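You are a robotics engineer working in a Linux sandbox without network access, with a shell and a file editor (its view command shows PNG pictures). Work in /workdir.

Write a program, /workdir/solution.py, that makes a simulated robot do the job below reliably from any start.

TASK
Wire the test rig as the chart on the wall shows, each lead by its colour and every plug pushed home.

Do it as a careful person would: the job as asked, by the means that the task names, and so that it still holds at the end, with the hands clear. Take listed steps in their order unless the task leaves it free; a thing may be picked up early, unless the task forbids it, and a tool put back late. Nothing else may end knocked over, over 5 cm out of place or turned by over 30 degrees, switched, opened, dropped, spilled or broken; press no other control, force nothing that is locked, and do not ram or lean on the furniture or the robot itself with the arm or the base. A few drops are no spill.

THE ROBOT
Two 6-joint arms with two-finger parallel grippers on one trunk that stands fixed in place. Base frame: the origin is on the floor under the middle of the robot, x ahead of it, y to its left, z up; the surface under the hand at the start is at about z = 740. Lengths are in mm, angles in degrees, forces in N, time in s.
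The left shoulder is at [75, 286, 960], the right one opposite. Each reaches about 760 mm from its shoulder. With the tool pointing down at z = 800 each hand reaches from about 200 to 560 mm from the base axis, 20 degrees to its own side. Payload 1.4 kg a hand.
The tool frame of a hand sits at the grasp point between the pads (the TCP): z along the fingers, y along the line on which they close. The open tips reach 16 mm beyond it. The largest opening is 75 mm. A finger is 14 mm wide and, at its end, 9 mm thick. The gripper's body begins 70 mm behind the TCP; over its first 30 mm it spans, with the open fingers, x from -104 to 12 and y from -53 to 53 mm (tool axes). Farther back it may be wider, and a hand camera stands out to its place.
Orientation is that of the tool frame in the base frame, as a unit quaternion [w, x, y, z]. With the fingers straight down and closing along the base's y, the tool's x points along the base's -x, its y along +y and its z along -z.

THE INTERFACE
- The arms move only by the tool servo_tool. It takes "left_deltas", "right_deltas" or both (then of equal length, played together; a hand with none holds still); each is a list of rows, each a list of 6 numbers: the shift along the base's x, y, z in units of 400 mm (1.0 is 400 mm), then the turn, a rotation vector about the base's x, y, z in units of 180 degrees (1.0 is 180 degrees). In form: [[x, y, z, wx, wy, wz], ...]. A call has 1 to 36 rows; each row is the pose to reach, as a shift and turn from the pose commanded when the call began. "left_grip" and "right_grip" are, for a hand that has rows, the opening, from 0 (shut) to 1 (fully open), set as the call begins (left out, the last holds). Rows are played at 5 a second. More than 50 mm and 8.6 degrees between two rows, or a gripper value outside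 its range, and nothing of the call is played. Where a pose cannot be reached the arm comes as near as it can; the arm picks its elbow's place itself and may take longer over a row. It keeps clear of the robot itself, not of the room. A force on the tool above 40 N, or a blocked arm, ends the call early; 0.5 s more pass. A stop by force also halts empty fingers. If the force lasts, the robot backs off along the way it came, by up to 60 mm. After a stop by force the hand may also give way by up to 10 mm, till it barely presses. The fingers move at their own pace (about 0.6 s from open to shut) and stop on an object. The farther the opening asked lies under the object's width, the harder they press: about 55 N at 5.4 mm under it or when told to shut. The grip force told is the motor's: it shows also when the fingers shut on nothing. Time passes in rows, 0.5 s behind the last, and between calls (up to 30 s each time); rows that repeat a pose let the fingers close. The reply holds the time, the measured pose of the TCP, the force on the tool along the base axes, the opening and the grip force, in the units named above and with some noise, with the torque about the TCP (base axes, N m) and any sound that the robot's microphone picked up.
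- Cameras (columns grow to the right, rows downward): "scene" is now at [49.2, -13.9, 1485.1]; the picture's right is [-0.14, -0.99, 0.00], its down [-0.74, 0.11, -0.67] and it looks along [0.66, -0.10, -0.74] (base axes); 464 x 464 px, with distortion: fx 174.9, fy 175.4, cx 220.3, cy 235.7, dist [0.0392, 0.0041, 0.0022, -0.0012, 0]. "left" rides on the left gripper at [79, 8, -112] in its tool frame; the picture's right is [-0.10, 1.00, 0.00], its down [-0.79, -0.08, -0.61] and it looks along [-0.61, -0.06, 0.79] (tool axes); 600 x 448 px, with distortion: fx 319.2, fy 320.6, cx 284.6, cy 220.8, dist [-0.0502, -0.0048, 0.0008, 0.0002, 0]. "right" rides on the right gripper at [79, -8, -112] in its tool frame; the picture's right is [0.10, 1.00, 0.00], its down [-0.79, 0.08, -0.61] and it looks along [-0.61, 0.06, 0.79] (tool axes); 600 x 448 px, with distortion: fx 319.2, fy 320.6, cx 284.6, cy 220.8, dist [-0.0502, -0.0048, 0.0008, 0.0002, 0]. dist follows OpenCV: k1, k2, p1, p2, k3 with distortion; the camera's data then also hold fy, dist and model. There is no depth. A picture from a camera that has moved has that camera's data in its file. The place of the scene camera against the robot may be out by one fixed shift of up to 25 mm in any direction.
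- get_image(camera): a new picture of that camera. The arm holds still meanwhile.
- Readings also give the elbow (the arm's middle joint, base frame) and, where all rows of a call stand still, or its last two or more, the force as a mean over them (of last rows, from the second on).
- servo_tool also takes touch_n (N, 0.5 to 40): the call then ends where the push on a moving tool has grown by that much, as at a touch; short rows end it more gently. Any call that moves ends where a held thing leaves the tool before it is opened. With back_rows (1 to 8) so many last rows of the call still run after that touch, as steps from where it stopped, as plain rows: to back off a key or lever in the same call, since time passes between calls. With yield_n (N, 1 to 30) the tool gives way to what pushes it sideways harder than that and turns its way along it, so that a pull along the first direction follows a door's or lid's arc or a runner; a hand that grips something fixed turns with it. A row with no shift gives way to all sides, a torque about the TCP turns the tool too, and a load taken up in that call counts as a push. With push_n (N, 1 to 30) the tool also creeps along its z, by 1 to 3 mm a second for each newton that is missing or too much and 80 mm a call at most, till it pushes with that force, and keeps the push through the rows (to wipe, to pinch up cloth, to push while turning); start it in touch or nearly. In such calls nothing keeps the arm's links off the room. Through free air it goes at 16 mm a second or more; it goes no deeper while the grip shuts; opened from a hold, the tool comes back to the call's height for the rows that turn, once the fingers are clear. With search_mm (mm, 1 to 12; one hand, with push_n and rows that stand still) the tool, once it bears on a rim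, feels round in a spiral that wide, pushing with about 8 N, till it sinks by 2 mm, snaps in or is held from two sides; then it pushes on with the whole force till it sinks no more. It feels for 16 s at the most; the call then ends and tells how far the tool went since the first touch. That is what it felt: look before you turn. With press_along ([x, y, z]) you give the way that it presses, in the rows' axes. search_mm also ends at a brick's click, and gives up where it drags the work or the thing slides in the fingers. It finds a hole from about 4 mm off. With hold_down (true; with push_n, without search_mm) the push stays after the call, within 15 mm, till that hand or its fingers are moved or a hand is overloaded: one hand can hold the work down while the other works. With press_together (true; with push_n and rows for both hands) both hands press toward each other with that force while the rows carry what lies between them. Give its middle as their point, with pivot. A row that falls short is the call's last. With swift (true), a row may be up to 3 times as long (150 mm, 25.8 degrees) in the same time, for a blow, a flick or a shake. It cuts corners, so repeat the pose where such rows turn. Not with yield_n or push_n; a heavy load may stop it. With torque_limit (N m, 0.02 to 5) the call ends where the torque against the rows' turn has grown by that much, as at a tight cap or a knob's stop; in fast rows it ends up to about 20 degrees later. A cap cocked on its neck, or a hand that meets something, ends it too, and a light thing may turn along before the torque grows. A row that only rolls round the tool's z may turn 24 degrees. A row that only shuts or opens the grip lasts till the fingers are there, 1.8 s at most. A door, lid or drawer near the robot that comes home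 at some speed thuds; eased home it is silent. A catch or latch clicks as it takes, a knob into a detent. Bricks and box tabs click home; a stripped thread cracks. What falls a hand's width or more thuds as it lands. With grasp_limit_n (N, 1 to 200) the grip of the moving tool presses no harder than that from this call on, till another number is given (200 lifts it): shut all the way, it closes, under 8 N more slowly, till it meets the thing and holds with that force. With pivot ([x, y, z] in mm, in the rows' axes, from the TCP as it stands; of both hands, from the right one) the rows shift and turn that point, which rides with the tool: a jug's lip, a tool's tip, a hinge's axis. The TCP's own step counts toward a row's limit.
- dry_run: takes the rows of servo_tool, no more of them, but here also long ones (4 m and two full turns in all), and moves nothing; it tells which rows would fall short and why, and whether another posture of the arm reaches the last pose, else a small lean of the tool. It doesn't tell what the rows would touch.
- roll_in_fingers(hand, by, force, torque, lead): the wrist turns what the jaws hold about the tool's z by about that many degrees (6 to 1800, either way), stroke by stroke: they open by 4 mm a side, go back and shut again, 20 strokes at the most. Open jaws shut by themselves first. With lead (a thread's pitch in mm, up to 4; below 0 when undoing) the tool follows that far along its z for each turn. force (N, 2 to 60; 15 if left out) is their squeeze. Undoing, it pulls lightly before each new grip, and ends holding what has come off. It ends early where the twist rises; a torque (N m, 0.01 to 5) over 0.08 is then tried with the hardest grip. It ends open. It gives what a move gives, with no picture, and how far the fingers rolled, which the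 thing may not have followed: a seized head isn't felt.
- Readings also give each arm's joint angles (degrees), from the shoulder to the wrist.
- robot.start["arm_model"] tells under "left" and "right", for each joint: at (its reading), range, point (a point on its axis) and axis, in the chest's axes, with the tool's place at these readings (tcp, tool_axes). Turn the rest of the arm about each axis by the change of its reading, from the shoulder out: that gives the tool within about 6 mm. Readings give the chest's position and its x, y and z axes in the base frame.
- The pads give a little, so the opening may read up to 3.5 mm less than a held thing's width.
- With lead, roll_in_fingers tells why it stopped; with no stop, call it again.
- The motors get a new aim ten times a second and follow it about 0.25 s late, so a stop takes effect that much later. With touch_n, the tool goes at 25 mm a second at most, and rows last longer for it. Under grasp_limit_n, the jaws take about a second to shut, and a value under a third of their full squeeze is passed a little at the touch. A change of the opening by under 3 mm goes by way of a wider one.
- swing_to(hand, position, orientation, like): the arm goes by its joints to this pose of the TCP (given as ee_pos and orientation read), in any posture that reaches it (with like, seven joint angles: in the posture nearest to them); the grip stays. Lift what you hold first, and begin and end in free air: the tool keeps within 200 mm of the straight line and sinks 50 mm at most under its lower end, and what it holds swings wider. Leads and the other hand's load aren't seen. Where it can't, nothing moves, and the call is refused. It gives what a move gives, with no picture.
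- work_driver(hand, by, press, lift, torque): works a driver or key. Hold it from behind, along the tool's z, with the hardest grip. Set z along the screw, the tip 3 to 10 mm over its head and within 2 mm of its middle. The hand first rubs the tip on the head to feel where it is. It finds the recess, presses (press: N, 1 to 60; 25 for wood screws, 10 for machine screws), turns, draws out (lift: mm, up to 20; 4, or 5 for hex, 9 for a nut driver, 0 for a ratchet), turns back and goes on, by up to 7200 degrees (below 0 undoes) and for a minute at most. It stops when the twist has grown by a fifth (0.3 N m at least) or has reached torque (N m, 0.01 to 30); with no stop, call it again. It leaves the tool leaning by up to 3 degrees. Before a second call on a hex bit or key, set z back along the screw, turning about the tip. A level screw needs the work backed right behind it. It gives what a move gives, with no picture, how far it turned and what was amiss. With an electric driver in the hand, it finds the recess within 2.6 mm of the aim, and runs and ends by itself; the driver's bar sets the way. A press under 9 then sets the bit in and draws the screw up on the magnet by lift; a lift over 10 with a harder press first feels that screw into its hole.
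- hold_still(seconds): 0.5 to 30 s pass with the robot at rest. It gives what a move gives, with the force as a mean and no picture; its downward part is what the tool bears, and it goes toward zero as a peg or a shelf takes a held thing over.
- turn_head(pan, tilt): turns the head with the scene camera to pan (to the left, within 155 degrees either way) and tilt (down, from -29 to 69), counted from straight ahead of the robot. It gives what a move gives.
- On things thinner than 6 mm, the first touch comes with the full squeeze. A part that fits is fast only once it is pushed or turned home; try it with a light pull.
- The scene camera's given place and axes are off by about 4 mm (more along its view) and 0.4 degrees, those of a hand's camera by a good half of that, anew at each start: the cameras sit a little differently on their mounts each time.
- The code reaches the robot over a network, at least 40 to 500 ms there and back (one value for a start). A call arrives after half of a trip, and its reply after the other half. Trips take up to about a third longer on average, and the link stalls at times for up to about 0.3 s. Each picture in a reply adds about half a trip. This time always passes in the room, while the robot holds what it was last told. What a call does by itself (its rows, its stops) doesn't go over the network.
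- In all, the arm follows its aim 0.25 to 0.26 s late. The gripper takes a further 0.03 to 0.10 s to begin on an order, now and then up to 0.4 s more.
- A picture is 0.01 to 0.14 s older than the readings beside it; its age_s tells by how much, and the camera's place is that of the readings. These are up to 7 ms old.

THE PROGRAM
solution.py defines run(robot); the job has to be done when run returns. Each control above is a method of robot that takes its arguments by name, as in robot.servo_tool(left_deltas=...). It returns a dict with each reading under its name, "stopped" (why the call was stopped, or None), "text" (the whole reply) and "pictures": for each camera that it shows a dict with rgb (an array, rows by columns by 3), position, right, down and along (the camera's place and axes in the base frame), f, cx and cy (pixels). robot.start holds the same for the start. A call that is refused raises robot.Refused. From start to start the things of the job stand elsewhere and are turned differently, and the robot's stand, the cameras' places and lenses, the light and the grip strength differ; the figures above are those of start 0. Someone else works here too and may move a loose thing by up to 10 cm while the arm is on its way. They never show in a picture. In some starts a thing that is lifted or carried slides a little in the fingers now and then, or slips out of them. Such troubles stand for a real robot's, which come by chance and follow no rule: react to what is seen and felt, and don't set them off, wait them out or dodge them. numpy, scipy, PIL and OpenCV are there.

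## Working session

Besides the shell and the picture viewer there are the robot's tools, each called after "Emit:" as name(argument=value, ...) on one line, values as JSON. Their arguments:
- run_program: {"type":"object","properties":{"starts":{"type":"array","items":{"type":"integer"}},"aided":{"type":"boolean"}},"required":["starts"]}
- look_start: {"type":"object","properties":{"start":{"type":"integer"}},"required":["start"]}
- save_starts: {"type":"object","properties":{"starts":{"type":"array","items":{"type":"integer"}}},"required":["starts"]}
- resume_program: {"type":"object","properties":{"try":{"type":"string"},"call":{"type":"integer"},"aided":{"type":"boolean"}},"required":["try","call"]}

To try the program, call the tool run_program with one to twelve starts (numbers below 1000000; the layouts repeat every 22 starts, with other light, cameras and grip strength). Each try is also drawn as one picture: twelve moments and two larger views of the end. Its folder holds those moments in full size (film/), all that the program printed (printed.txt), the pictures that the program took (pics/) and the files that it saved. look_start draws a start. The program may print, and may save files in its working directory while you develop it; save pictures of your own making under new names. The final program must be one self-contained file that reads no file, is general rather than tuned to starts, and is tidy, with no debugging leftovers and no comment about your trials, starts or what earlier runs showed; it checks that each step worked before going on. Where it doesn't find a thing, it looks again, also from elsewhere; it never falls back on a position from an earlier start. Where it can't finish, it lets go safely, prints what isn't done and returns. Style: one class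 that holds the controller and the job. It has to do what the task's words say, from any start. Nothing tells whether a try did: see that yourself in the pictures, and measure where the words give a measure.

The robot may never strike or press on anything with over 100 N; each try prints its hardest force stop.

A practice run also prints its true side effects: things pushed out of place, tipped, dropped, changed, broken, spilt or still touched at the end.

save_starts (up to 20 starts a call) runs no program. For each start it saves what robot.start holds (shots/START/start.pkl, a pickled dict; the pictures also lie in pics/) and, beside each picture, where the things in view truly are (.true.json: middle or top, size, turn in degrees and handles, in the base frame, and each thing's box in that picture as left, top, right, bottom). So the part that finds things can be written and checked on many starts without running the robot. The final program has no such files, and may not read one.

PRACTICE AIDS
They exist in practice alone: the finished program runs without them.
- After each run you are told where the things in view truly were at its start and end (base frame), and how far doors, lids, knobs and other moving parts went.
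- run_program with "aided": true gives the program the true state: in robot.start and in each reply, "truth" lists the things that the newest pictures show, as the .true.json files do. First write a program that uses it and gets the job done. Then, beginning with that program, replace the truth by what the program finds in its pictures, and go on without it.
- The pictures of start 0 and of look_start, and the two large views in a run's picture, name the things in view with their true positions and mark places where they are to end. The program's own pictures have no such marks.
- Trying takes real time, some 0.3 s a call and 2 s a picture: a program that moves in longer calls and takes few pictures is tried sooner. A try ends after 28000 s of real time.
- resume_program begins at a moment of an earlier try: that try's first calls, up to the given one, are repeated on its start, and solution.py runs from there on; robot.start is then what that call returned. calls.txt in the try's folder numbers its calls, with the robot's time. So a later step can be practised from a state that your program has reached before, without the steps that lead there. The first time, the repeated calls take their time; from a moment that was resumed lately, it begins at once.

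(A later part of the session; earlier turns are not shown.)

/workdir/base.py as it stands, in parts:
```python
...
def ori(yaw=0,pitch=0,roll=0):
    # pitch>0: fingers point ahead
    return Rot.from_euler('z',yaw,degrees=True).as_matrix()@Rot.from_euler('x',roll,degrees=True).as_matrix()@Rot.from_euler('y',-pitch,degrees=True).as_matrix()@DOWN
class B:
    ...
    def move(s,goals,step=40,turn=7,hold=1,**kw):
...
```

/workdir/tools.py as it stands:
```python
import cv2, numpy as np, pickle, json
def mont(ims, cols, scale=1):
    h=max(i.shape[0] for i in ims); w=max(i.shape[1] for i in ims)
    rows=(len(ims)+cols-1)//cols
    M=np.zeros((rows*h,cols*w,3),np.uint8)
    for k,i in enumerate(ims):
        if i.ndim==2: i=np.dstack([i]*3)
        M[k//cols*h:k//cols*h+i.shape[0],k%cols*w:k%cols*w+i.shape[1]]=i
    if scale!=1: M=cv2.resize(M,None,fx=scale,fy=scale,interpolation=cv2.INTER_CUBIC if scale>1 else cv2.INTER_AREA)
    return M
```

```bash
cd /workdir; ls runs/004_start0 runs/004_start0/*/; cat runs/004_start0/calls.txt | cut -c1-200; head -c 1500 runs/004_start0/printed.txt; grep -E "^\[|left_ee|left_ori|left_joint" runs/004_start0/printed.txt | sed -n 8,32p; python3 -c "
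from tools import *
import glob
f=sorted(glob.glob('runs/004_start0/pics/*.png'))
print(f)
a=[cv2.imread(x)[::-1,::-1] for x in f if 'scene' not in x and '000_' not in x]
cv2.imwrite('tmp/a.png',mont(a,3,1))
"
```

```text
runs/004_start0:
calls.txt
film
film.png
pics
printed.txt
solution.py

runs/004_start0/film/:
00_0s.png
01_0s.png
02_4s.png
03_4s.png
04_10s.png
05_10s.png
06_15s.png
07_15s.png
08_22s.png
09_22s.png
10_26s.png
11_26s.png

runs/004_start0/pics/:
000_left.json
000_left.png
000_right.json
000_right.png
000_scene.json
000_scene.png
003_scene.json
003_scene.png
005_left.json
005_left.png
008_left.json
008_left.png
010_left.json
010_left.png
012_left.json
012_left.png
015_left.json
015_left.png
019_right.json
019_right.png
021_right.json
021_right.png
023_right.json
023_right.png
1 3.0 s servo_tool
2 4.2 s turn_head
3 4.2 s get_image
4 7.7 s servo_tool
5 7.8 s get_image
6 9.6 s servo_tool
7 9.7 s get_image
8 11.5 s servo_tool
9 11.6 s get_image
10 13.2 s servo_tool
11 13.3 s get_image
12 15.4 s servo_tool
13 15.5 s get_image
14 19.3 s servo_tool
15 21.9 s servo_tool
16 22.0 s get_image
17 23.8 s servo_tool
18 23.9 s get_image
19 25.5 s servo_tool
20 25.6 s get_image
clock: 3.0
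left_ee_pos: [244.6, 475.7, 998.4]
left_orientation: [-0.004, 0.0, 1.0, 0.001]
left_ft_force: [-2.6, -2.4, -1.9]
left_torque: [0.03, 0.03, 0.02]
left_grip_width: 75.3
left_finger_force: 0.1
left_joint angles: [-37.3, 3.9, 0.0, 96.5, 79.9, 90.4, -37.3]
left_elbow: [87.9, 321.3, 1220.7]
right_ee_pos: [250.3, -480.0, 1003.1]
right_orientation: [0.0, 0.0, 1.0, -0.004]
right_ft_force: [-0.4, 1.1, 0.7]
right_torque: [0.01, 0.04, -0.07]
right_grip_width: 74.8
right_finger_force: 0.0
right_joint angles: [-37.3, 4.9, 0.0, 94.2, 80.6, 90.4, -37.3]
right_elbow: [92.7, -329.1, 1222.7]
left joints allow a turn about the tool's z of: [80.0, -170.0]
right joints allow a turn about the tool's z of: [170.0, -80.0]
chest position: [0.0, 0.1, 960.1]
chest axes: [[1.0, 0.0, 0.0], [0.0, 1.0, 0.0], [0.0, 0.0, 1.0]]
head pan, tilt: [-8.3, 48.1] [] ['stopped', 'text', 'clock', 'left_ee_pos', 'left_orientation', 'left_ft_force', 'left_torque', 'left_grip_width', 'left_finger_force', 'left_joint angles', 'left_elbow', 'right_ee_pos', 'right_orientation', 'right_ft_force', 'right_torque', 'right_grip_width', 'right_finger_force', 'right_joint angles', 'right_elbow', "left joints allow a turn about the tool's z of", "right joints allow a turn about the tool's z of", 'chest position', 'chest axes', 'head pan, tilt', 'truth', 'pictures']
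clock: 4.2
left_ee_pos: [244.7, 475.8, 998.5]
left_orientation: [-0.004, 0.0, 1.0, 0.002]
left_ft_force: [-2.6, -3.4, -2.8]
left_torque: [0.04, 0.04, 0.05]
lef[350, 0, 950] clock: 7.7
left_ee_pos: [346.9, 5.4, 953.1]
left_orientation: [0.256, 0.0, 0.967, -0.001]
left_joint angles: [50.5, 18.7, 0.0, 89.9, 51.4, 112.3, 46.4]
[380, 150, 850] clock: 9.6
left_ee_pos: [377.9, 152.5, 851.4]
left_orientation: [0.006, -0.003, 1.0, 0.002]
left_joint angles: [22.4, 30.6, 0.0, 95.2, 53.5, 90.4, 22.6]
[400, 150, 800] clock: 11.5
left_ee_pos: [399.6, 149.9, 797.7]
left_orientation: [0.253, 0.0, 0.967, 0.0]
left_joint angles: [26.9, 21.7, 0.0, 126.0, 5.7, 102.8, 23.8]
[400, 0, 800] clock: 13.2
left_ee_pos: [404.0, -1.9, 805.2]
left_orientation: [0.258, 0.002, 0.966, -0.004]
left_joint angles: [45.1, 37.3, 0.0, 97.6, 22.7, 110.4, 40.8]
[400, -60, 800] clock: 15.4
left_ee_pos: [401.2, -60.1, 803.3]
left_orientation: [0.005, 0.005, 1.0, 0.0]
left_joint angles: [43.3, 74.0, 0.0, 27.2, 78.3, 90.4, 42.6]
[380, -200, 850] clock: 21.9
left_ee_pos: [248.5, 479.5, 1000.0]
left_orientation: [-0.003, 0.0, 1.0, 0.004]
left_joint angles: [-37.3, 4.7, 0.0, 95.3, 80.0, 90.6, -37.3]
[400, -150, 800] clock: 23.8
['runs/004_start0/pics/000_left.png', 'runs/004_start0/pics/000_right.png', 'runs/004_start0/pics/000_scene.png', 'runs/004_start0/pics/003_scene.png', 'runs/004_start0/pics/005_left.png', 'runs/004_start0/pics/008_left.png', 'runs/004_start0/pics/010_left.png', 'runs/004_start0/pics/012_left.png', 'runs/004_start0/pics/015_left.png', 'runs/004_start0/pics/019_right.png', 'runs/004_start0/pics/021_right.png', 'runs/004_start0/pics/023_right.png']
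```

View /workdir/tmp/a.png

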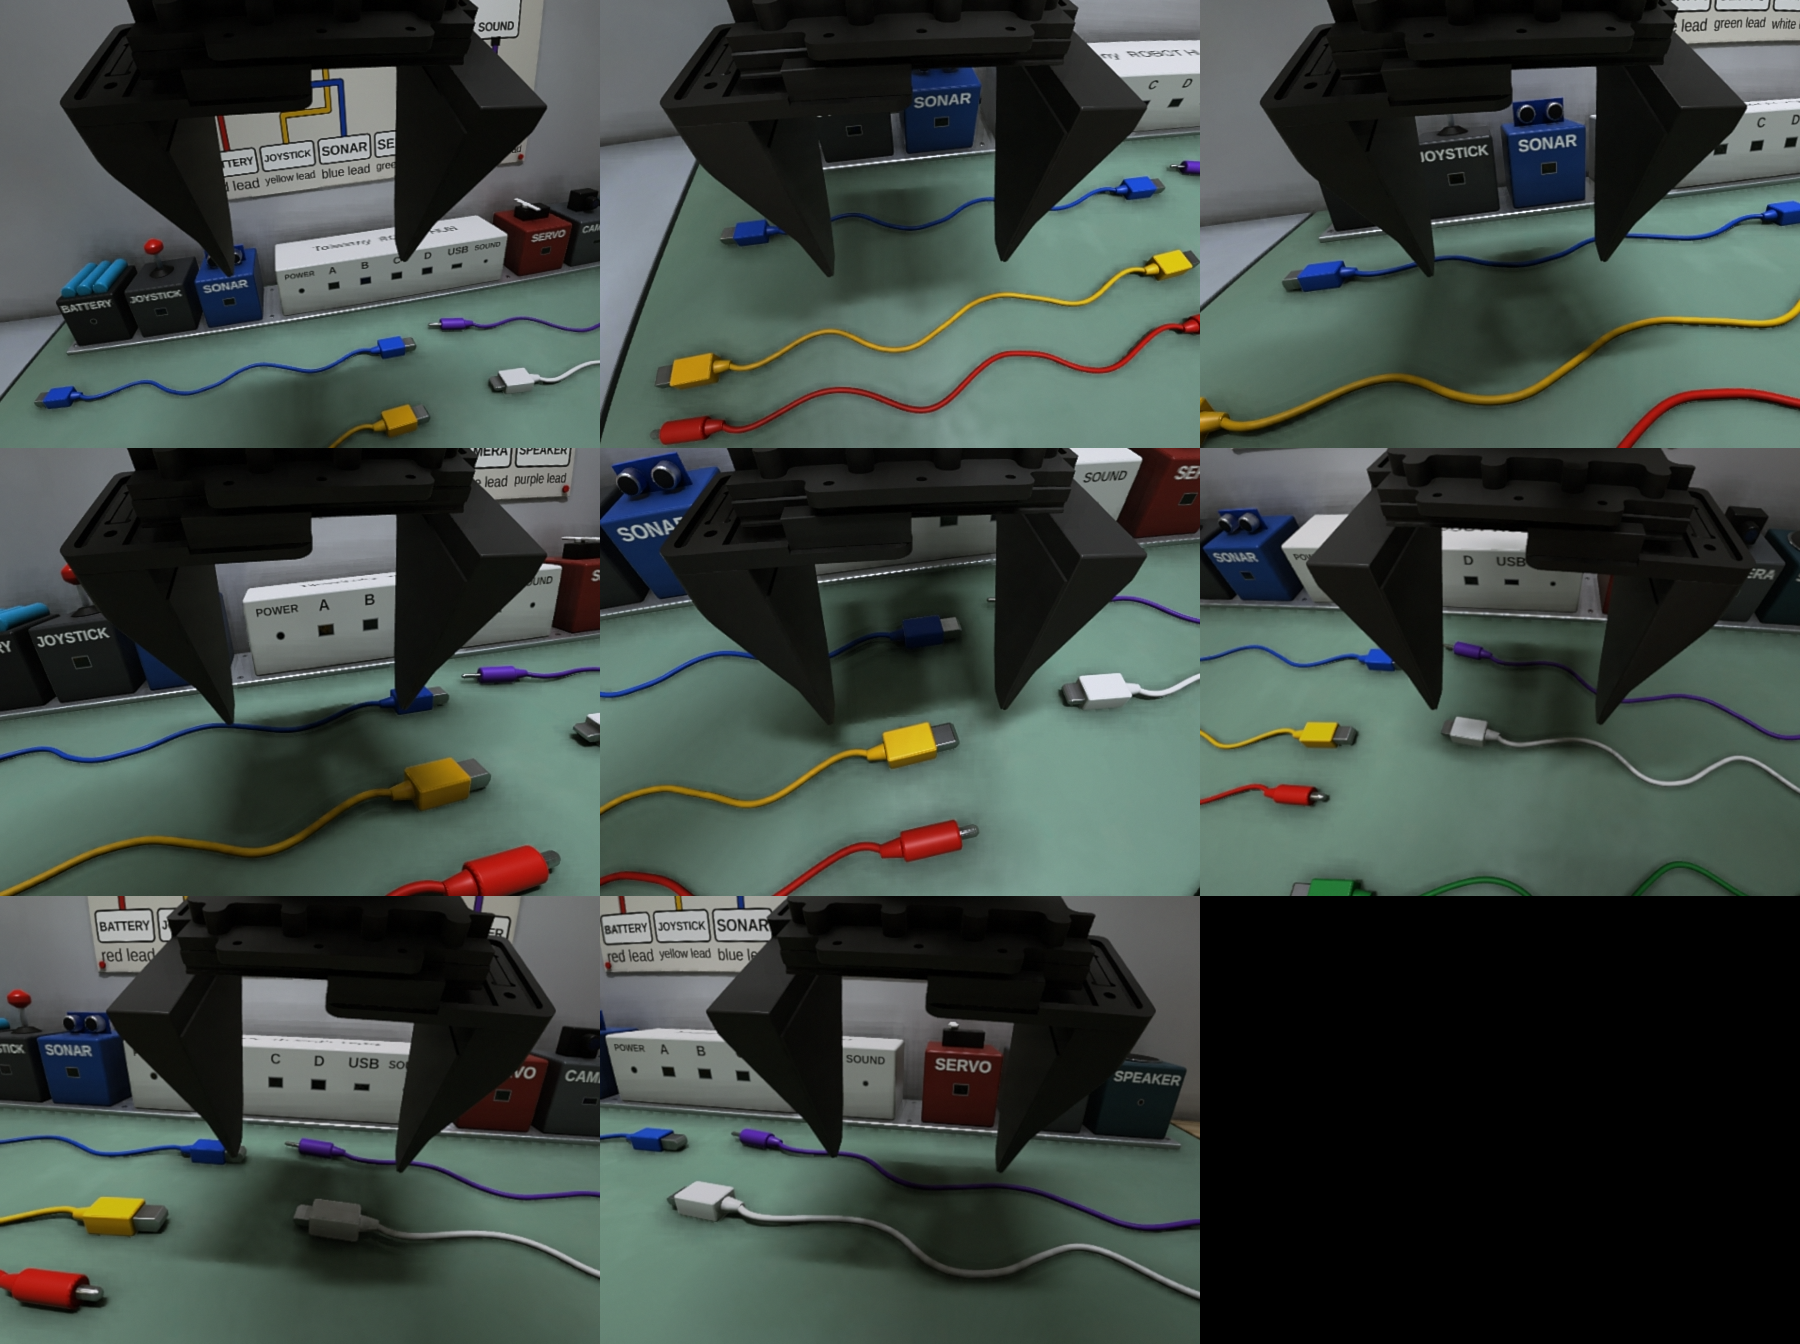

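```bash
cd /workdir; python3 -c "
from tools import *
a=cv2.imread('runs/004_start0/pics/003_scene.png')[150:380,100:400]
cv2.imwrite('tmp/a.png',mont([a],1,4))
"; cat runs/004_start0/pics/003_scene.json; python3 -c "
import pickle
for s in list(range(24))+[44,45]:
    d=pickle.load(open(f'shots/{s}/start.pkl','rb'))
    p=d['pictures']
    print(s,[(c[0],p[c]['rgb'].shape[:2],p[c]['f'],p[c]['cx'],p[c]['cy'],p[c]['dist'][0]) for c in p],p['scene']['position'],d['chest position'])
"
```

```text
{"position": [53.7, -0.1, 1490.3], "right": [-0.0012, -1.0, 0.0], "down": [-0.7083, 0.0008, -0.7059], "along": [0.7059, -0.0008, -0.7083], "f": 174.9, "cx": 220.3, "cy": 235.7, "fy": 175.4, "dist": [0.0392, 0.0041, 0.0022, -0.0012, 0], "model": "radial", "age_s": 0.045}0 [('s', (464, 464), 174.9, 220.3, 235.7, np.float64(0.0392)), ('r', (448, 600), 319.2, 284.6, 220.8, np.float64(-0.0502)), ('l', (448, 600), 319.2, 284.6, 220.8, np.float64(-0.0502))] [  49.2  -13.9 1485.1] [0.0, 0.1, 960.1]
1 [('s', (464, 464), 193.9, 220.3, 235.7, np.float64(0.0392)), ('r', (448, 600), 319.2, 284.6, 220.8, np.float64(-0.0502)), ('l', (448, 600), 319.2, 284.6, 220.8, np.float64(-0.0502))] [3.2000e+01 6.0000e-01 1.4652e+03] [-0.0, 0.1, 960.0]
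2 [('s', (464, 464), 179.2, 220.3, 235.7, np.float64(0.0392)), ('r', (448, 600), 319.2, 284.6, 220.8, np.float64(-0.0502)), ('l', (448, 600), 319.2, 284.6, 220.8, np.float64(-0.0502))] [  28.5  -16.3 1463.8] [0.1, 0.1, 960.0]
3 [('s', (464, 464), 182.0, 220.3, 235.7, np.float64(0.0392)), ('r', (448, 600), 319.2, 284.6, 220.8, np.float64(-0.0502)), ('l', (448, 600), 319.2, 284.6, 220.8, np.float64(-0.0502))] [  27.1  -27.2 1465.3] [0.1, -0.0, 960.1]
4 [('s', (464, 464), 178.6, 220.3, 235.7, np.float64(0.0392)), ('r', (448, 600), 319.2, 284.6, 220.8, np.float64(-0.0502)), ('l', (448, 600), 319.2, 284.6, 220.8, np.float64(-0.0502))] [  28.1  -19.6 1464.1] [0.1, 0.1, 960.1]
5 [('s', (464, 464), 241.8, 220.3, 235.7, np.float64(0.0392)), ('r', (448, 600), 319.2, 284.6, 220.8, np.float64(-0.0502)), ('l', (448, 600), 319.2, 284.6, 220.8, np.float64(-0.0502))] [  27.   -20.3 1463.4] [-0.0, 0.1, 959.9]
6 [('s', (464, 464), 185.3, 220.3, 235.7, np.float64(0.0392)), ('r', (448, 600), 319.2, 284.6, 220.8, np.float64(-0.0502)), ('l', (448, 600), 319.2, 284.6, 220.8, np.float64(-0.0502))] [  27.7  -21.7 1464.3] [-0.1, -0.0, 960.0]
7 [('s', (464, 464), 219.2, 220.3, 235.7, np.float64(0.0392)), ('r', (448, 600), 319.2, 284.6, 220.8, np.float64(-0.0502)), ('l', (448, 600), 319.2, 284.6, 220.8, np.float64(-0.0502))] [  32.6   -8.3 1466.1] [-0.1, 0.0, 960.1]
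8 [('s', (464, 464), 184.0, 220.3, 235.7, np.float64(0.0392)), ('r', (448, 600), 319.2, 284.6, 220.8, np.float64(-0.0502)), ('l', (448, 600), 319.2, 284.6, 220.8, np.float64(-0.0502))] [  25.6  -24.1 1463.1] [0.1, -0.0, 959.9]
9 [('s', (464, 464), 173.0, 220.3, 235.7, np.float64(0.0392)), ('r', (448, 600), 319.2, 284.6, 220.8, np.float64(-0.0502)), ('l', (448, 600), 319.2, 284.6, 220.8, np.float64(-0.0502))] [  34.7  -10.8 1468.4] [0.1, -0.0, 960.0]
10 [('s', (464, 464), 218.6, 220.3, 235.7, np.float64(0.0392)), ('r', (448, 600), 319.2, 284.6, 220.8, np.float64(-0.0502)), ('l', (448, 600), 319.2, 284.6, 220.8, np.float64(-0.0502))] [  28.2  -10.8 1462.7] [0.2, -0.0, 960.0]
11 [('s', (464, 464), 175.7, 220.3, 235.7, np.float64(0.0392)), ('r', (448, 600), 319.2, 284.6, 220.8, np.float64(-0.0502)), ('l', (448, 600), 319.2, 284.6, 220.8, np.float64(-0.0502))] [  27.5   -6.2 1461.7] [-0.1, 0.2, 960.0]
12 [('s', (464, 464), 188.3, 220.3, 235.7, np.float64(0.0392)), ('r', (448, 600), 319.2, 284.6, 220.8, np.float64(-0.0502)), ('l', (448, 600), 319.2, 284.6, 220.8, np.float64(-0.0502))] [  33.2  -13.9 1467.4] [0.0, 0.1, 960.1]
13 [('s', (464, 464), 236.2, 220.3, 235.7, np.float64(0.0392)), ('r', (448, 600), 319.2, 284.6, 220.8, np.float64(-0.0502)), ('l', (448, 600), 319.2, 284.6, 220.8, np.float64(-0.0502))] [  23.2  -19.5 1460.3] [-0.0, 0.0, 960.0]
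14 [('s', (464, 464), 222.6, 220.3, 235.7, np.float64(0.0392)), ('r', (448, 600), 319.2, 284.6, 220.8, np.float64(-0.0502)), ('l', (448, 600), 319.2, 284.6, 220.8, np.float64(-0.0502))] [  25.6   -8.  1460.4] [-0.0, 0.1, 959.7]
15 [('s', (464, 464), 211.5, 220.3, 235.7, np.float64(0.0392)), ('r', (448, 600), 319.2, 284.6, 220.8, np.float64(-0.0502)), ('l', (448, 600), 319.2, 284.6, 220.8, np.float64(-0.0502))] [  31.1   -6.  1464.7] [0.0, -0.1, 960.1]
16 [('s', (464, 464), 229.1, 220.3, 235.7, np.float64(0.0392)), ('r', (448, 600), 319.2, 284.6, 220.8, np.float64(-0.0502)), ('l', (448, 600), 319.2, 284.6, 220.8, np.float64(-0.0502))] [  23.5  -17.3 1460.1] [-0.1, -0.1, 959.9]
17 [('s', (464, 464), 207.9, 220.3, 235.7, np.float64(0.0392)), ('r', (448, 600), 319.2, 284.6, 220.8, np.float64(-0.0502)), ('l', (448, 600), 319.2, 284.6, 220.8, np.float64(-0.0502))] [  35.3  -14.9 1469.5] [-0.1, 0.1, 960.1]
18 [('s', (464, 464), 174.9, 220.3, 235.7, np.float64(0.0392)), ('r', (448, 600), 319.2, 284.6, 220.8, np.float64(-0.0502)), ('l', (448, 600), 319.2, 284.6, 220.8, np.float64(-0.0502))] [  31.   -19.  1466.4] [0.0, 0.1, 959.9]
19 [('s', (464, 464), 244.7, 220.3, 235.7, np.float64(0.0392)), ('r', (448, 600), 319.2, 284.6, 220.8, np.float64(-0.0502)), ('l', (448, 600), 319.2, 284.6, 220.8, np.float64(-0.0502))] [  27.1   -8.5 1461.6] [-0.0, 0.2, 959.8]
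20 [('s', (464, 464), 193.4, 220.3, 235.7, np.float64(0.0392)), ('r', (448, 600), 319.2, 284.6, 220.8, np.float64(-0.0502)), ('l', (448, 600), 319.2, 284.6, 220.8, np.float64(-0.0502))] [  26.9   -5.  1461.2] [-0.0, -0.0, 960.0]
21 [('s', (464, 464), 236.1, 220.3, 235.7, np.float64(0.0392)), ('r', (448, 600), 319.2, 284.6, 220.8, np.float64(-0.0502)), ('l', (448, 600), 319.2, 284.6, 220.8, np.float64(-0.0502))] [  35.7  -11.1 1469.5] [0.0, -0.1, 959.8]
22 [('s', (464, 464), 227.0, 220.3, 235.7, np.float64(0.0392)), ('r', (448, 600), 319.2, 284.6, 220.8, np.float64(-0.0502)), ('l', (448, 600), 319.2, 284.6, 220.8, np.float64(-0.0502))] [  35.7  -15.2 1469.9] [0.0, 0.1, 960.0]
23 [('s', (464, 464), 212.3, 220.3, 235.7, np.float64(0.0392)), ('r', (448, 600), 319.2, 284.6, 220.8, np.float64(-0.0502)), ('l', (448, 600), 319.2, 284.6, 220.8, np.float64(-0.0502))] [ 3.1200e+01 -7.0000e-01  1.4645e+03] [-0.2, 0.0, 960.0]
44 [('s', (464, 464), 215.3, 220.3, 235.7, np.float64(0.0392)), ('r', (448, 600), 319.2, 284.6, 220.8, np.float64(-0.0502)), ('l', (448, 600), 319.2, 284.6, 220.8, np.float64(-0.0502))] [  41.4  -17.3 1476.3] [0.1, -0.0, 960.0]
45 [('s', (464, 464), 238.0, 220.3, 235.7, np.float64(0.0392)), ('r', (448, 600), 319.2, 284.6, 220.8, np.float64(-0.0502)), ('l', (448, 600), 319.2, 284.6, 220.8, np.float64(-0.0502))] [  22.9   -0.  1458. ] [0.1, 0.1, 960.1]
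```

View /workdir/tmp/a.png

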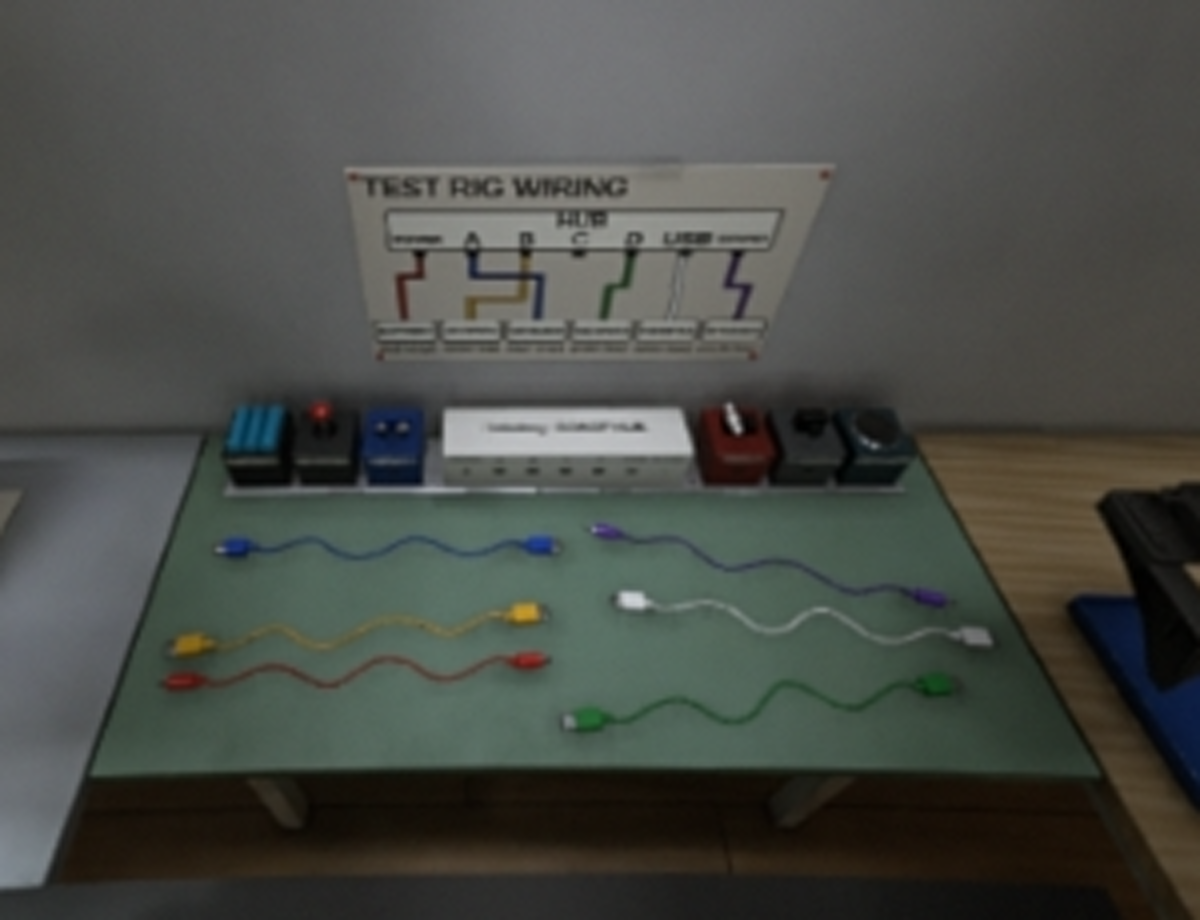

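View /workdir/runs/004_start0/film.png

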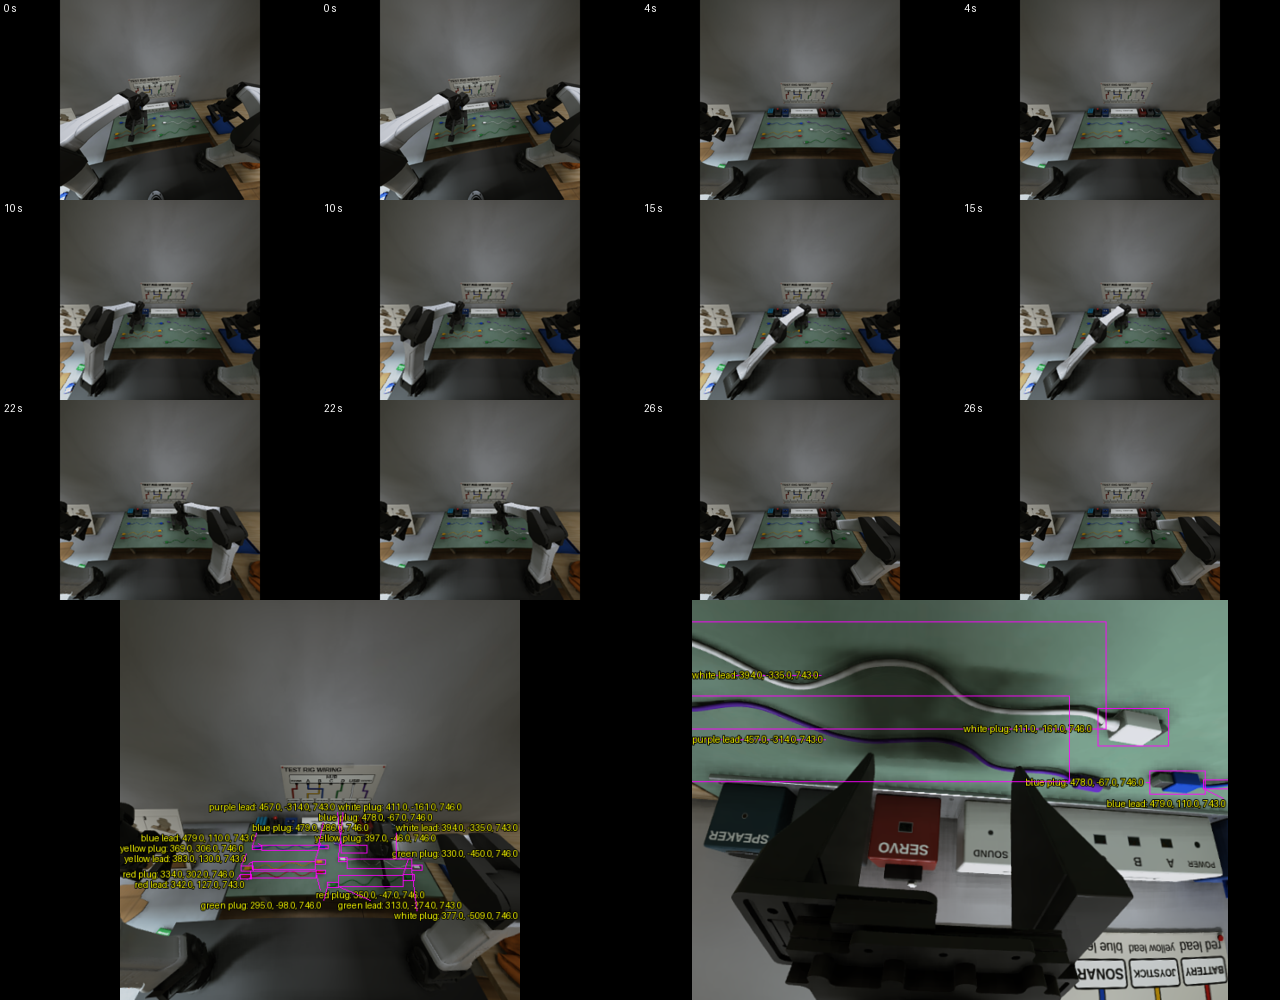

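```bash
cd /workdir; cat >> base.py <<'E'
    def shot(s,cam,tag=''):
        r=s.r.get_image(camera=cam); s.n=getattr(s,'n',0)+1
        d={k:v for k,v in r.items() if k!='text'}; d['cam']=cam; d['cmd']=dict(s.cmd)
        pickle.dump(d,open(f'shot_{s.n:03d}_{cam}{tag}.pkl','wb')); s.last=r
        return r['pictures'][cam]
E
cat base.py > solution.py; cat >> solution.py <<'E'
def run(robot):
    b=B(robot)
    b.move({'left':([250,480,1000],ori()),'right':([250,-480,1000],ori())})
    robot.turn_head(pan=0,tilt=55); b.shot('scene')
    b.move({'left':([400,250,850],ori(0,30))})
    for y in (230,170,100,30,-40,-110):
        for x,z,p in ((440,830,20),(495,790,30)):
            b.move({'left':([x,y,z],ori(0,p))},hold=3); b.shot('left')
    for g in (0.4,0.22,0.0):
        b.move({'left':([470,-110,790],ori(0,30))},hold=5,left_grip=g); b.shot('left')
    b.move({'left':([350,100,900],ori(0,0))},left_grip=1.0)
    b.move({'left':([250,480,1000],ori())})
    b.move({'right':([400,-400,850],ori(0,30))})
    for y in (-400,-340,-270,-200,-130,-60):
        for x,z,p in ((440,830,20),(495,790,30)):
            b.move({'right':([x,y,z],ori(0,p))},hold=3); b.shot('right')
    for g in (0.4,0.22,0.0):
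        b.move({'right':([470,-60,790],ori(0,30))},hold=5,right_grip=g); b.shot('right')
    b.move({'right':([380,-120,900],ori(0,0))},right_grip=0.22)
    b.move({'left':([380,150,900],ori(-90,0))})
    b.move({'left':([380,60,940],ori(-90,30))},hold=3); b.shot('left'); b.shot('scene')
    b.move({'left':([470,40,940],ori(-90,30))},hold=3); b.shot('left')
    b.move({'left':([430,40,1020],ori(-90,30))},hold=3); b.shot('left')
E
```

```text
(no output)
```

Emit:
run_program(starts=[0], aided=true)

```text
start 0: the program ran to its end; ended at 81 s after 76 calls; force stops 0; side effects: none; picture: runs/005_start0/film.png
truly, at the start (base frame, mm): red lead middle [342.0, 127.0, 743.0]; red plug middle [334.0, 302.0, 746.0], turned 2.0 degrees; red plug middle [350.0, -47.0, 746.0], turned -178.0 degrees; yellow lead middle [383.0, 130.0, 743.0]; yellow plug middle [369.0, 306.0, 746.0], turned 5.0 degrees; yellow plug middle [397.0, -46.0, 746.0], turned -175.0 degrees; blue lead middle [479.0, 110.0, 743.0]; blue plug middle [479.0, 286.0, 746.0], turned 0.0 degrees; blue plug middle [478.0, -67.0, 746.0], turned 180.0 degrees; green lead middle [313.0, -274.0, 743.0]; green plug middle [295.0, -98.0, 746.0], turned 6.0 degrees; green plug middle [330.0, -450.0, 746.0], turned -174.0 degrees; white lead middle [394.0, -335.0, 743.0]; white plug middle [411.0, -161.0, 746.0], turned -6.0 degrees; white plug middle [377.0, -509.0, 746.0], turned 174.0 degrees; purple lead middle [457.0, -314.0, 743.0]
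truly, at the end (base frame, mm): red lead middle [342.0, 127.0, 743.0]; red plug middle [334.0, 302.0, 746.0], turned 2.0 degrees; red plug middle [350.0, -47.0, 746.0], turned -178.0 degrees; yellow lead middle [383.0, 130.0, 743.0]; yellow plug middle [369.0, 306.0, 746.0], turned 5.0 degrees; yellow plug middle [397.0, -46.0, 746.0], turned -175.0 degrees; blue lead middle [479.0, 110.0, 743.0]; blue plug middle [479.0, 286.0, 746.0], turned 0.0 degrees; blue plug middle [478.0, -67.0, 746.0], turned 180.0 degrees; green lead middle [313.0, -274.0, 743.0]; green plug middle [295.0, -98.0, 746.0], turned 6.0 degrees; white lead middle [394.0, -335.0, 743.0]; white plug middle [411.0, -161.0, 746.0], turned -6.0 degrees; purple lead middle [457.0, -314.0, 743.0]; purple plug middle [496.0, -142.0, 746.0], turned -13.0 degrees; purple plug middle [418.0, -487.0, 746.0], turned 167.0 degrees
```

```bash
cd /workdir; ls runs/005_start0 | tr '\n' ' '; cat >> tools.py <<'E'
import glob
def shots(run):
    return [pickle.load(open(f,'rb')) for f in sorted(glob.glob(f'/workdir/runs/{run}/shot_*.pkl'))]
def up(d,flip=True):
    im=d['pictures'][d['cam']]['rgb'][:,:,::-1]
    return np.ascontiguousarray(im[::-1,::-1] if flip and d['cam']!='scene' else im)
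E
python3 -c "
from tools import *
S=shots('005_start0')
names={}
for d in S:
    for t in d['truth']: names.setdefault(t['name'],t)
for n,t in names.items():
    if 'lead' not in n: print(t)
cv2.imwrite('tmp/a.png',mont([up(S[i]) for i in (2,8,14,15,31,34)],3))
"
```

```text
calls.txt film film.png pics printed.txt shot_001_scene.pkl shot_002_left.pkl shot_003_left.pkl shot_004_left.pkl shot_005_left.pkl shot_006_left.pkl shot_007_left.pkl shot_008_left.pkl shot_009_left.pkl shot_010_left.pkl shot_011_left.pkl shot_012_left.pkl shot_013_left.pkl shot_014_left.pkl shot_015_left.pkl shot_016_left.pkl shot_017_right.pkl shot_018_right.pkl shot_019_right.pkl shot_020_right.pkl shot_021_right.pkl shot_022_right.pkl shot_023_right.pkl shot_024_right.pkl shot_025_right.pkl shot_026_right.pkl shot_027_right.pkl shot_028_right.pkl shot_029_right.pkl shot_030_right.pkl shot_031_right.pkl shot_032_left.pkl shot_033_scene.pkl shot_034_left.pkl shot_035_left.pkl solution.py {'name': 'red plug', 'centre': [334.0, 302.0, 746.0], 'size': [13.0, 13.0, 46.0], 'yaw': 2.0, 'tilt': 90, 'foot_top_z': [740.0, 753.0]}
{'name': 'yellow plug', 'centre': [369.0, 306.0, 746.0], 'size': [17.0, 13.0, 49.0], 'yaw': 5.0, 'tilt': 90, 'foot_top_z': [740.0, 753.0]}
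{'name': 'blue plug', 'centre': [479.0, 286.0, 746.0], 'size': [17.0, 13.0, 49.0], 'yaw': 0.0, 'tilt': 90, 'foot_top_z': [740.0, 753.0]}
{'name': 'green plug', 'centre': [295.0, -98.0, 746.0], 'size': [17.0, 13.0, 49.0], 'yaw': 6.0, 'tilt': 90, 'foot_top_z': [740.0, 753.0]}
{'name': 'white plug', 'centre': [411.0, -161.0, 746.0], 'size': [17.0, 13.0, 45.0], 'yaw': -6.0, 'tilt': 90, 'foot_top_z': [740.0, 753.0]}
{'name': 'purple plug', 'centre': [496.0, -142.0, 746.0], 'size': [13.0, 13.0, 50.0], 'yaw': -13.0, 'tilt': 90, 'foot_top_z': [740.0, 753.0]}
```

View /workdir/tmp/a.png

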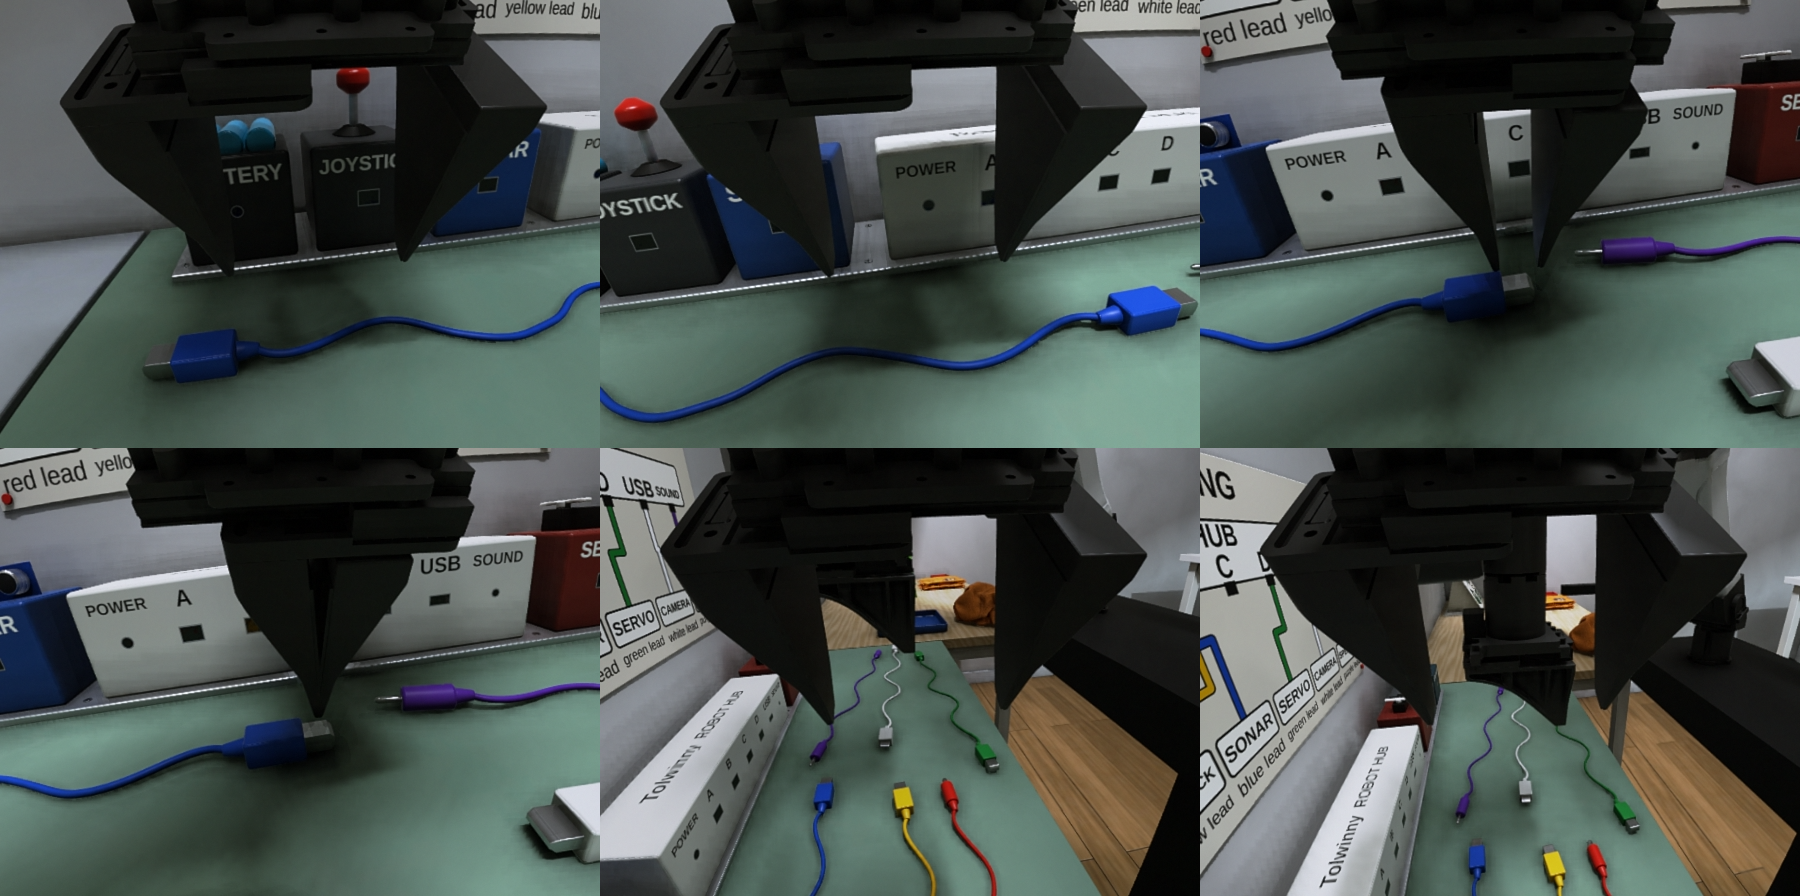

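```bash
cd /workdir; python3 -c "
from tools import *
S=shots('005_start0')
ims=[]
for i in (31,33,34):
    a=up(S[i])[60:300,190:420].astype(float)
    a=(255*(a/255)**0.45).astype(np.uint8)
    ims.append(a)
    print(S[i]['right_ee_pos'],S[i]['pictures']['left']['position'])
cv2.imwrite('tmp/a.png',mont(ims,3,2.8))
"
```

```text
Traceback (most recent call last):
  File "<string>", line 9, in <module>
    print(S[i]['right_ee_pos'],S[i]['pictures']['left']['position'])
          ~~~~^^^^^^^^^^^^^^^^
KeyError: 'right_ee_pos'
```

View /workdir/tmp/a.png

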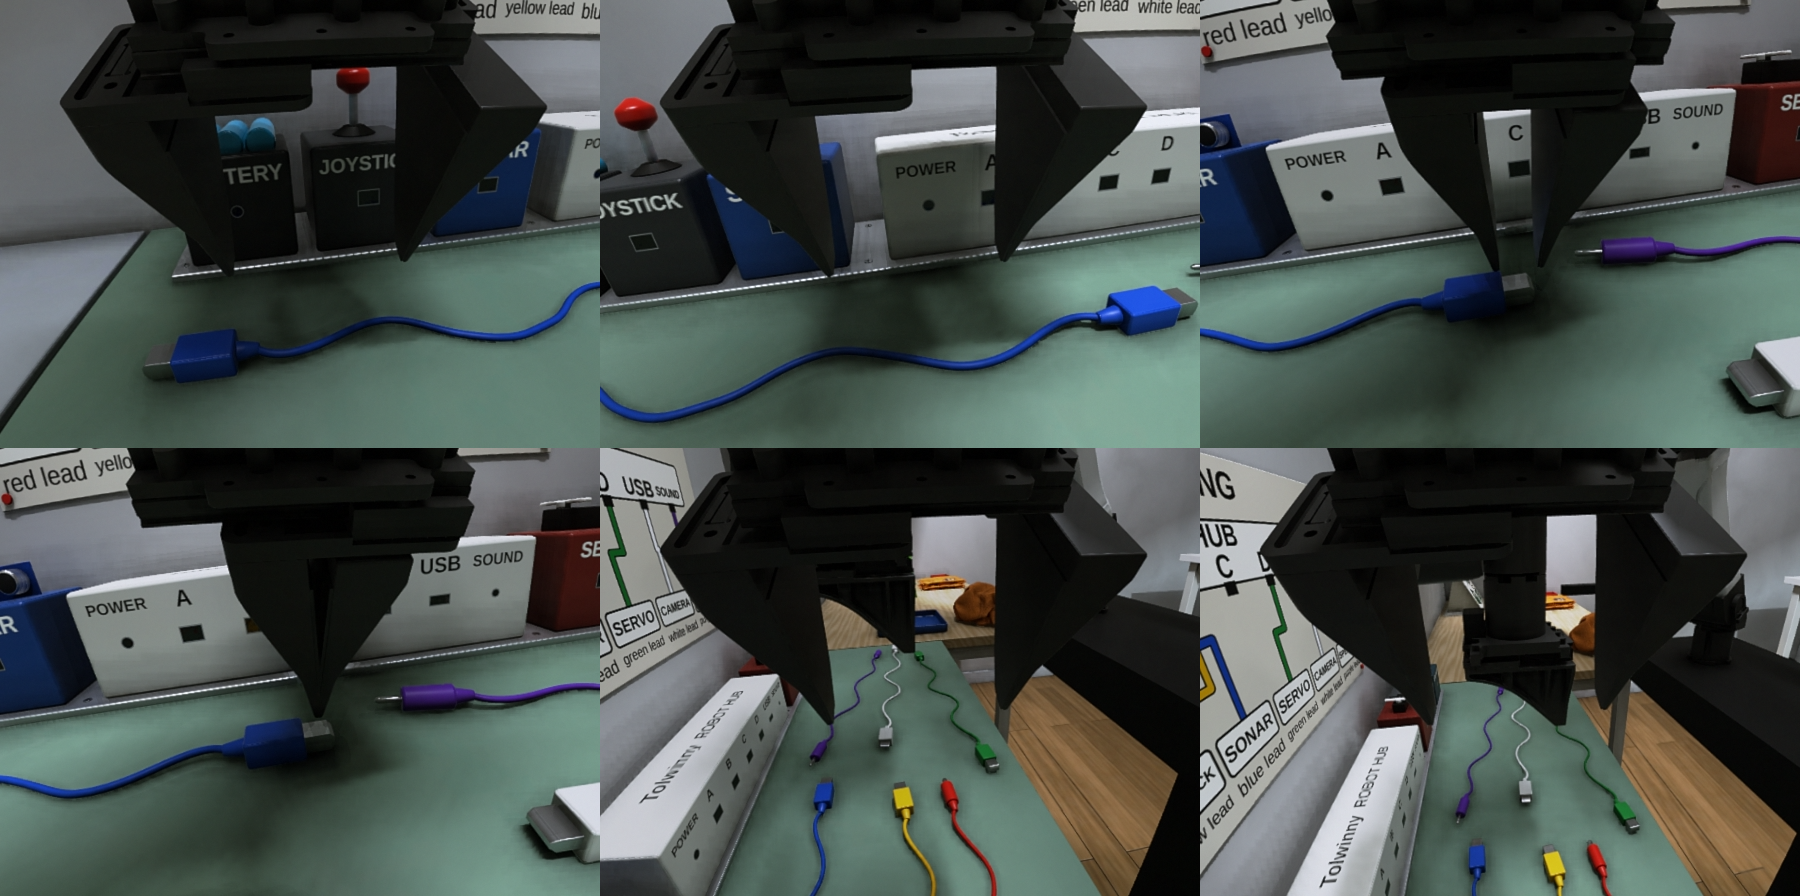

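```bash
cd /workdir; rm tmp/a.png; python3 -c "
from tools import *
S=shots('005_start0')
print([k for k in S[31]])
ims=[]
for i in (31,33,34):
    a=up(S[i])[60:300,190:420].astype(float)
    a=(255*(a/255)**0.45).astype(np.uint8)
    ims.append(a)
    print(S[i]['pictures']['left']['position'])
cv2.imwrite('tmp/a.png',mont(ims,3,2.4))
"
```

```text
['stopped', 'taken', 'truth', 'pictures', 'cam', 'cmd']
[391.9 196.9 990.2]
[477.4 176.4 992.8]
[ 443.7  178.8 1065.3]
```

View /workdir/tmp/a.png

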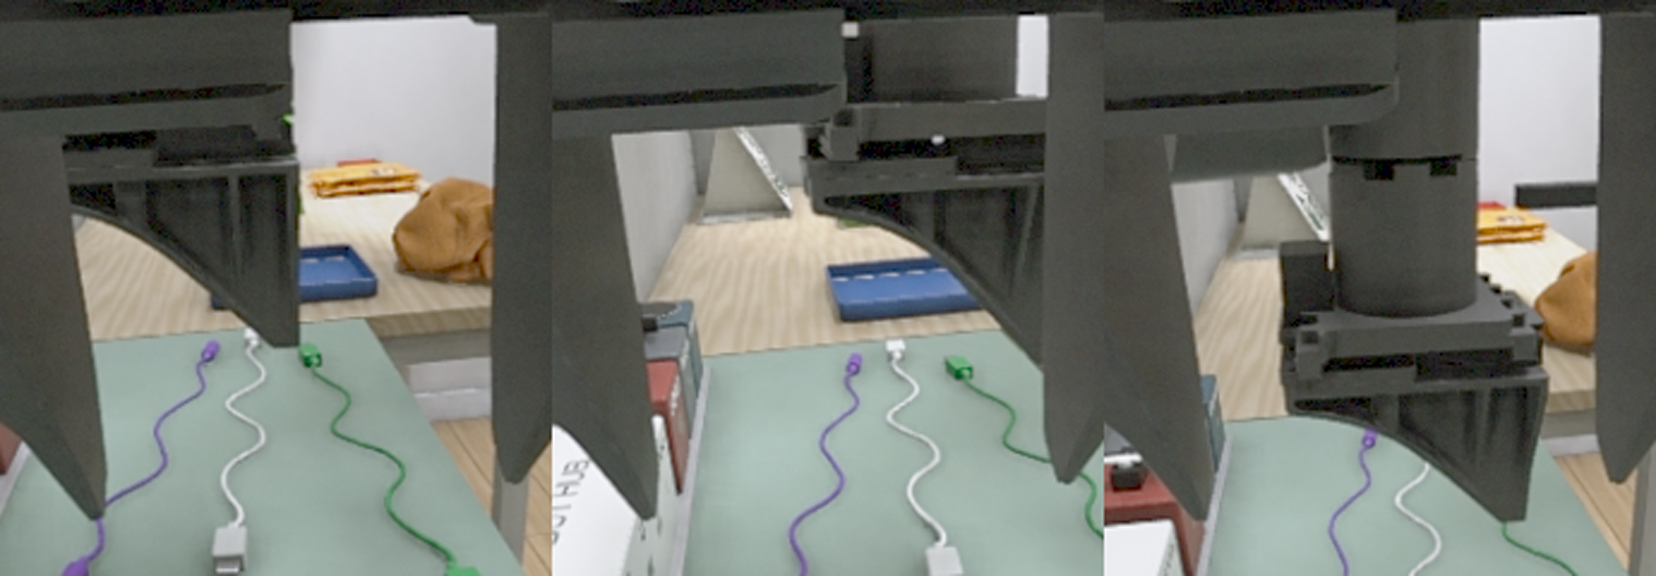

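```bash
cd /workdir; cat >> tools.py <<'E'
from scipy.spatial.transform import Rotation as Rot
class Cam:
    def __init__(s,p):
        s.rgb=p['rgb']; s.p=np.array(p['position'],float)
        R=np.array([p['right'],p['down'],p['along']],float).T
        U,_,V=np.linalg.svd(R); s.R=U@V
        s.K=np.array([[p['f'],0,p['cx']],[0,p['fy'],p['cy']],[0,0,1]]); s.d=np.array(p['dist'],float)
    def proj(s,P,R=None,p=None):
        R=s.R if R is None else R; p=s.p if p is None else p
        c=(np.asarray(P,float)-p)@R
        z=np.maximum(c[...,2],1e-3); x=c[...,0]/z; y=c[...,1]/z
        r2=np.minimum(x*x+y*y,4); k1,k2,p1,p2,k3=s.d
        g=1+k1*r2+k2*r2*r2
        return np.stack([s.K[0,0]*(x*g+2*p1*x*y+p2*(r2+2*x*x))+s.K[0,2],s.K[1,1]*(y*g+p1*(r2+2*y*y)+2*p2*x*y)+s.K[1,2]],-1)
    def ray(s,uv):
        uv=np.asarray(uv,float).reshape(-1,1,2)
        n=cv2.undistortPoints(uv,s.K,s.d).reshape(-1,2)
        return np.c_[n,np.ones(len(n))]@s.R.T
    def hit(s,uv,axis,val):
        r=s.ray(uv); return s.p+r*((val-s.p[axis])/r[:,axis])[:,None]
    def warp(s,P):
        uv=s.proj(P).astype(np.float32)
        return cv2.remap(s.rgb,uv[...,0],uv[...,1],cv2.INTER_CUBIC)
def cam(d): return Cam(d['pictures'][d['cam']])
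def gam(a,g=0.55): return (255*(np.asarray(a)/255.)**g).astype(np.uint8)
E
python3 -c "
from tools import *
S=shots('005_start0')
Y,Z=np.meshgrid(np.arange(300,-480,-0.5),np.arange(830,730,-0.5))
P=np.stack([Y*0+570,Y,Z],-1)
ims=[gam(cam(S[i]).warp(P)[:,:,::-1]) for i in (1,5,9,18,22,26)]
cv2.imwrite('tmp/a.png',mont(ims,1))
"
```

```text
(no output)
```

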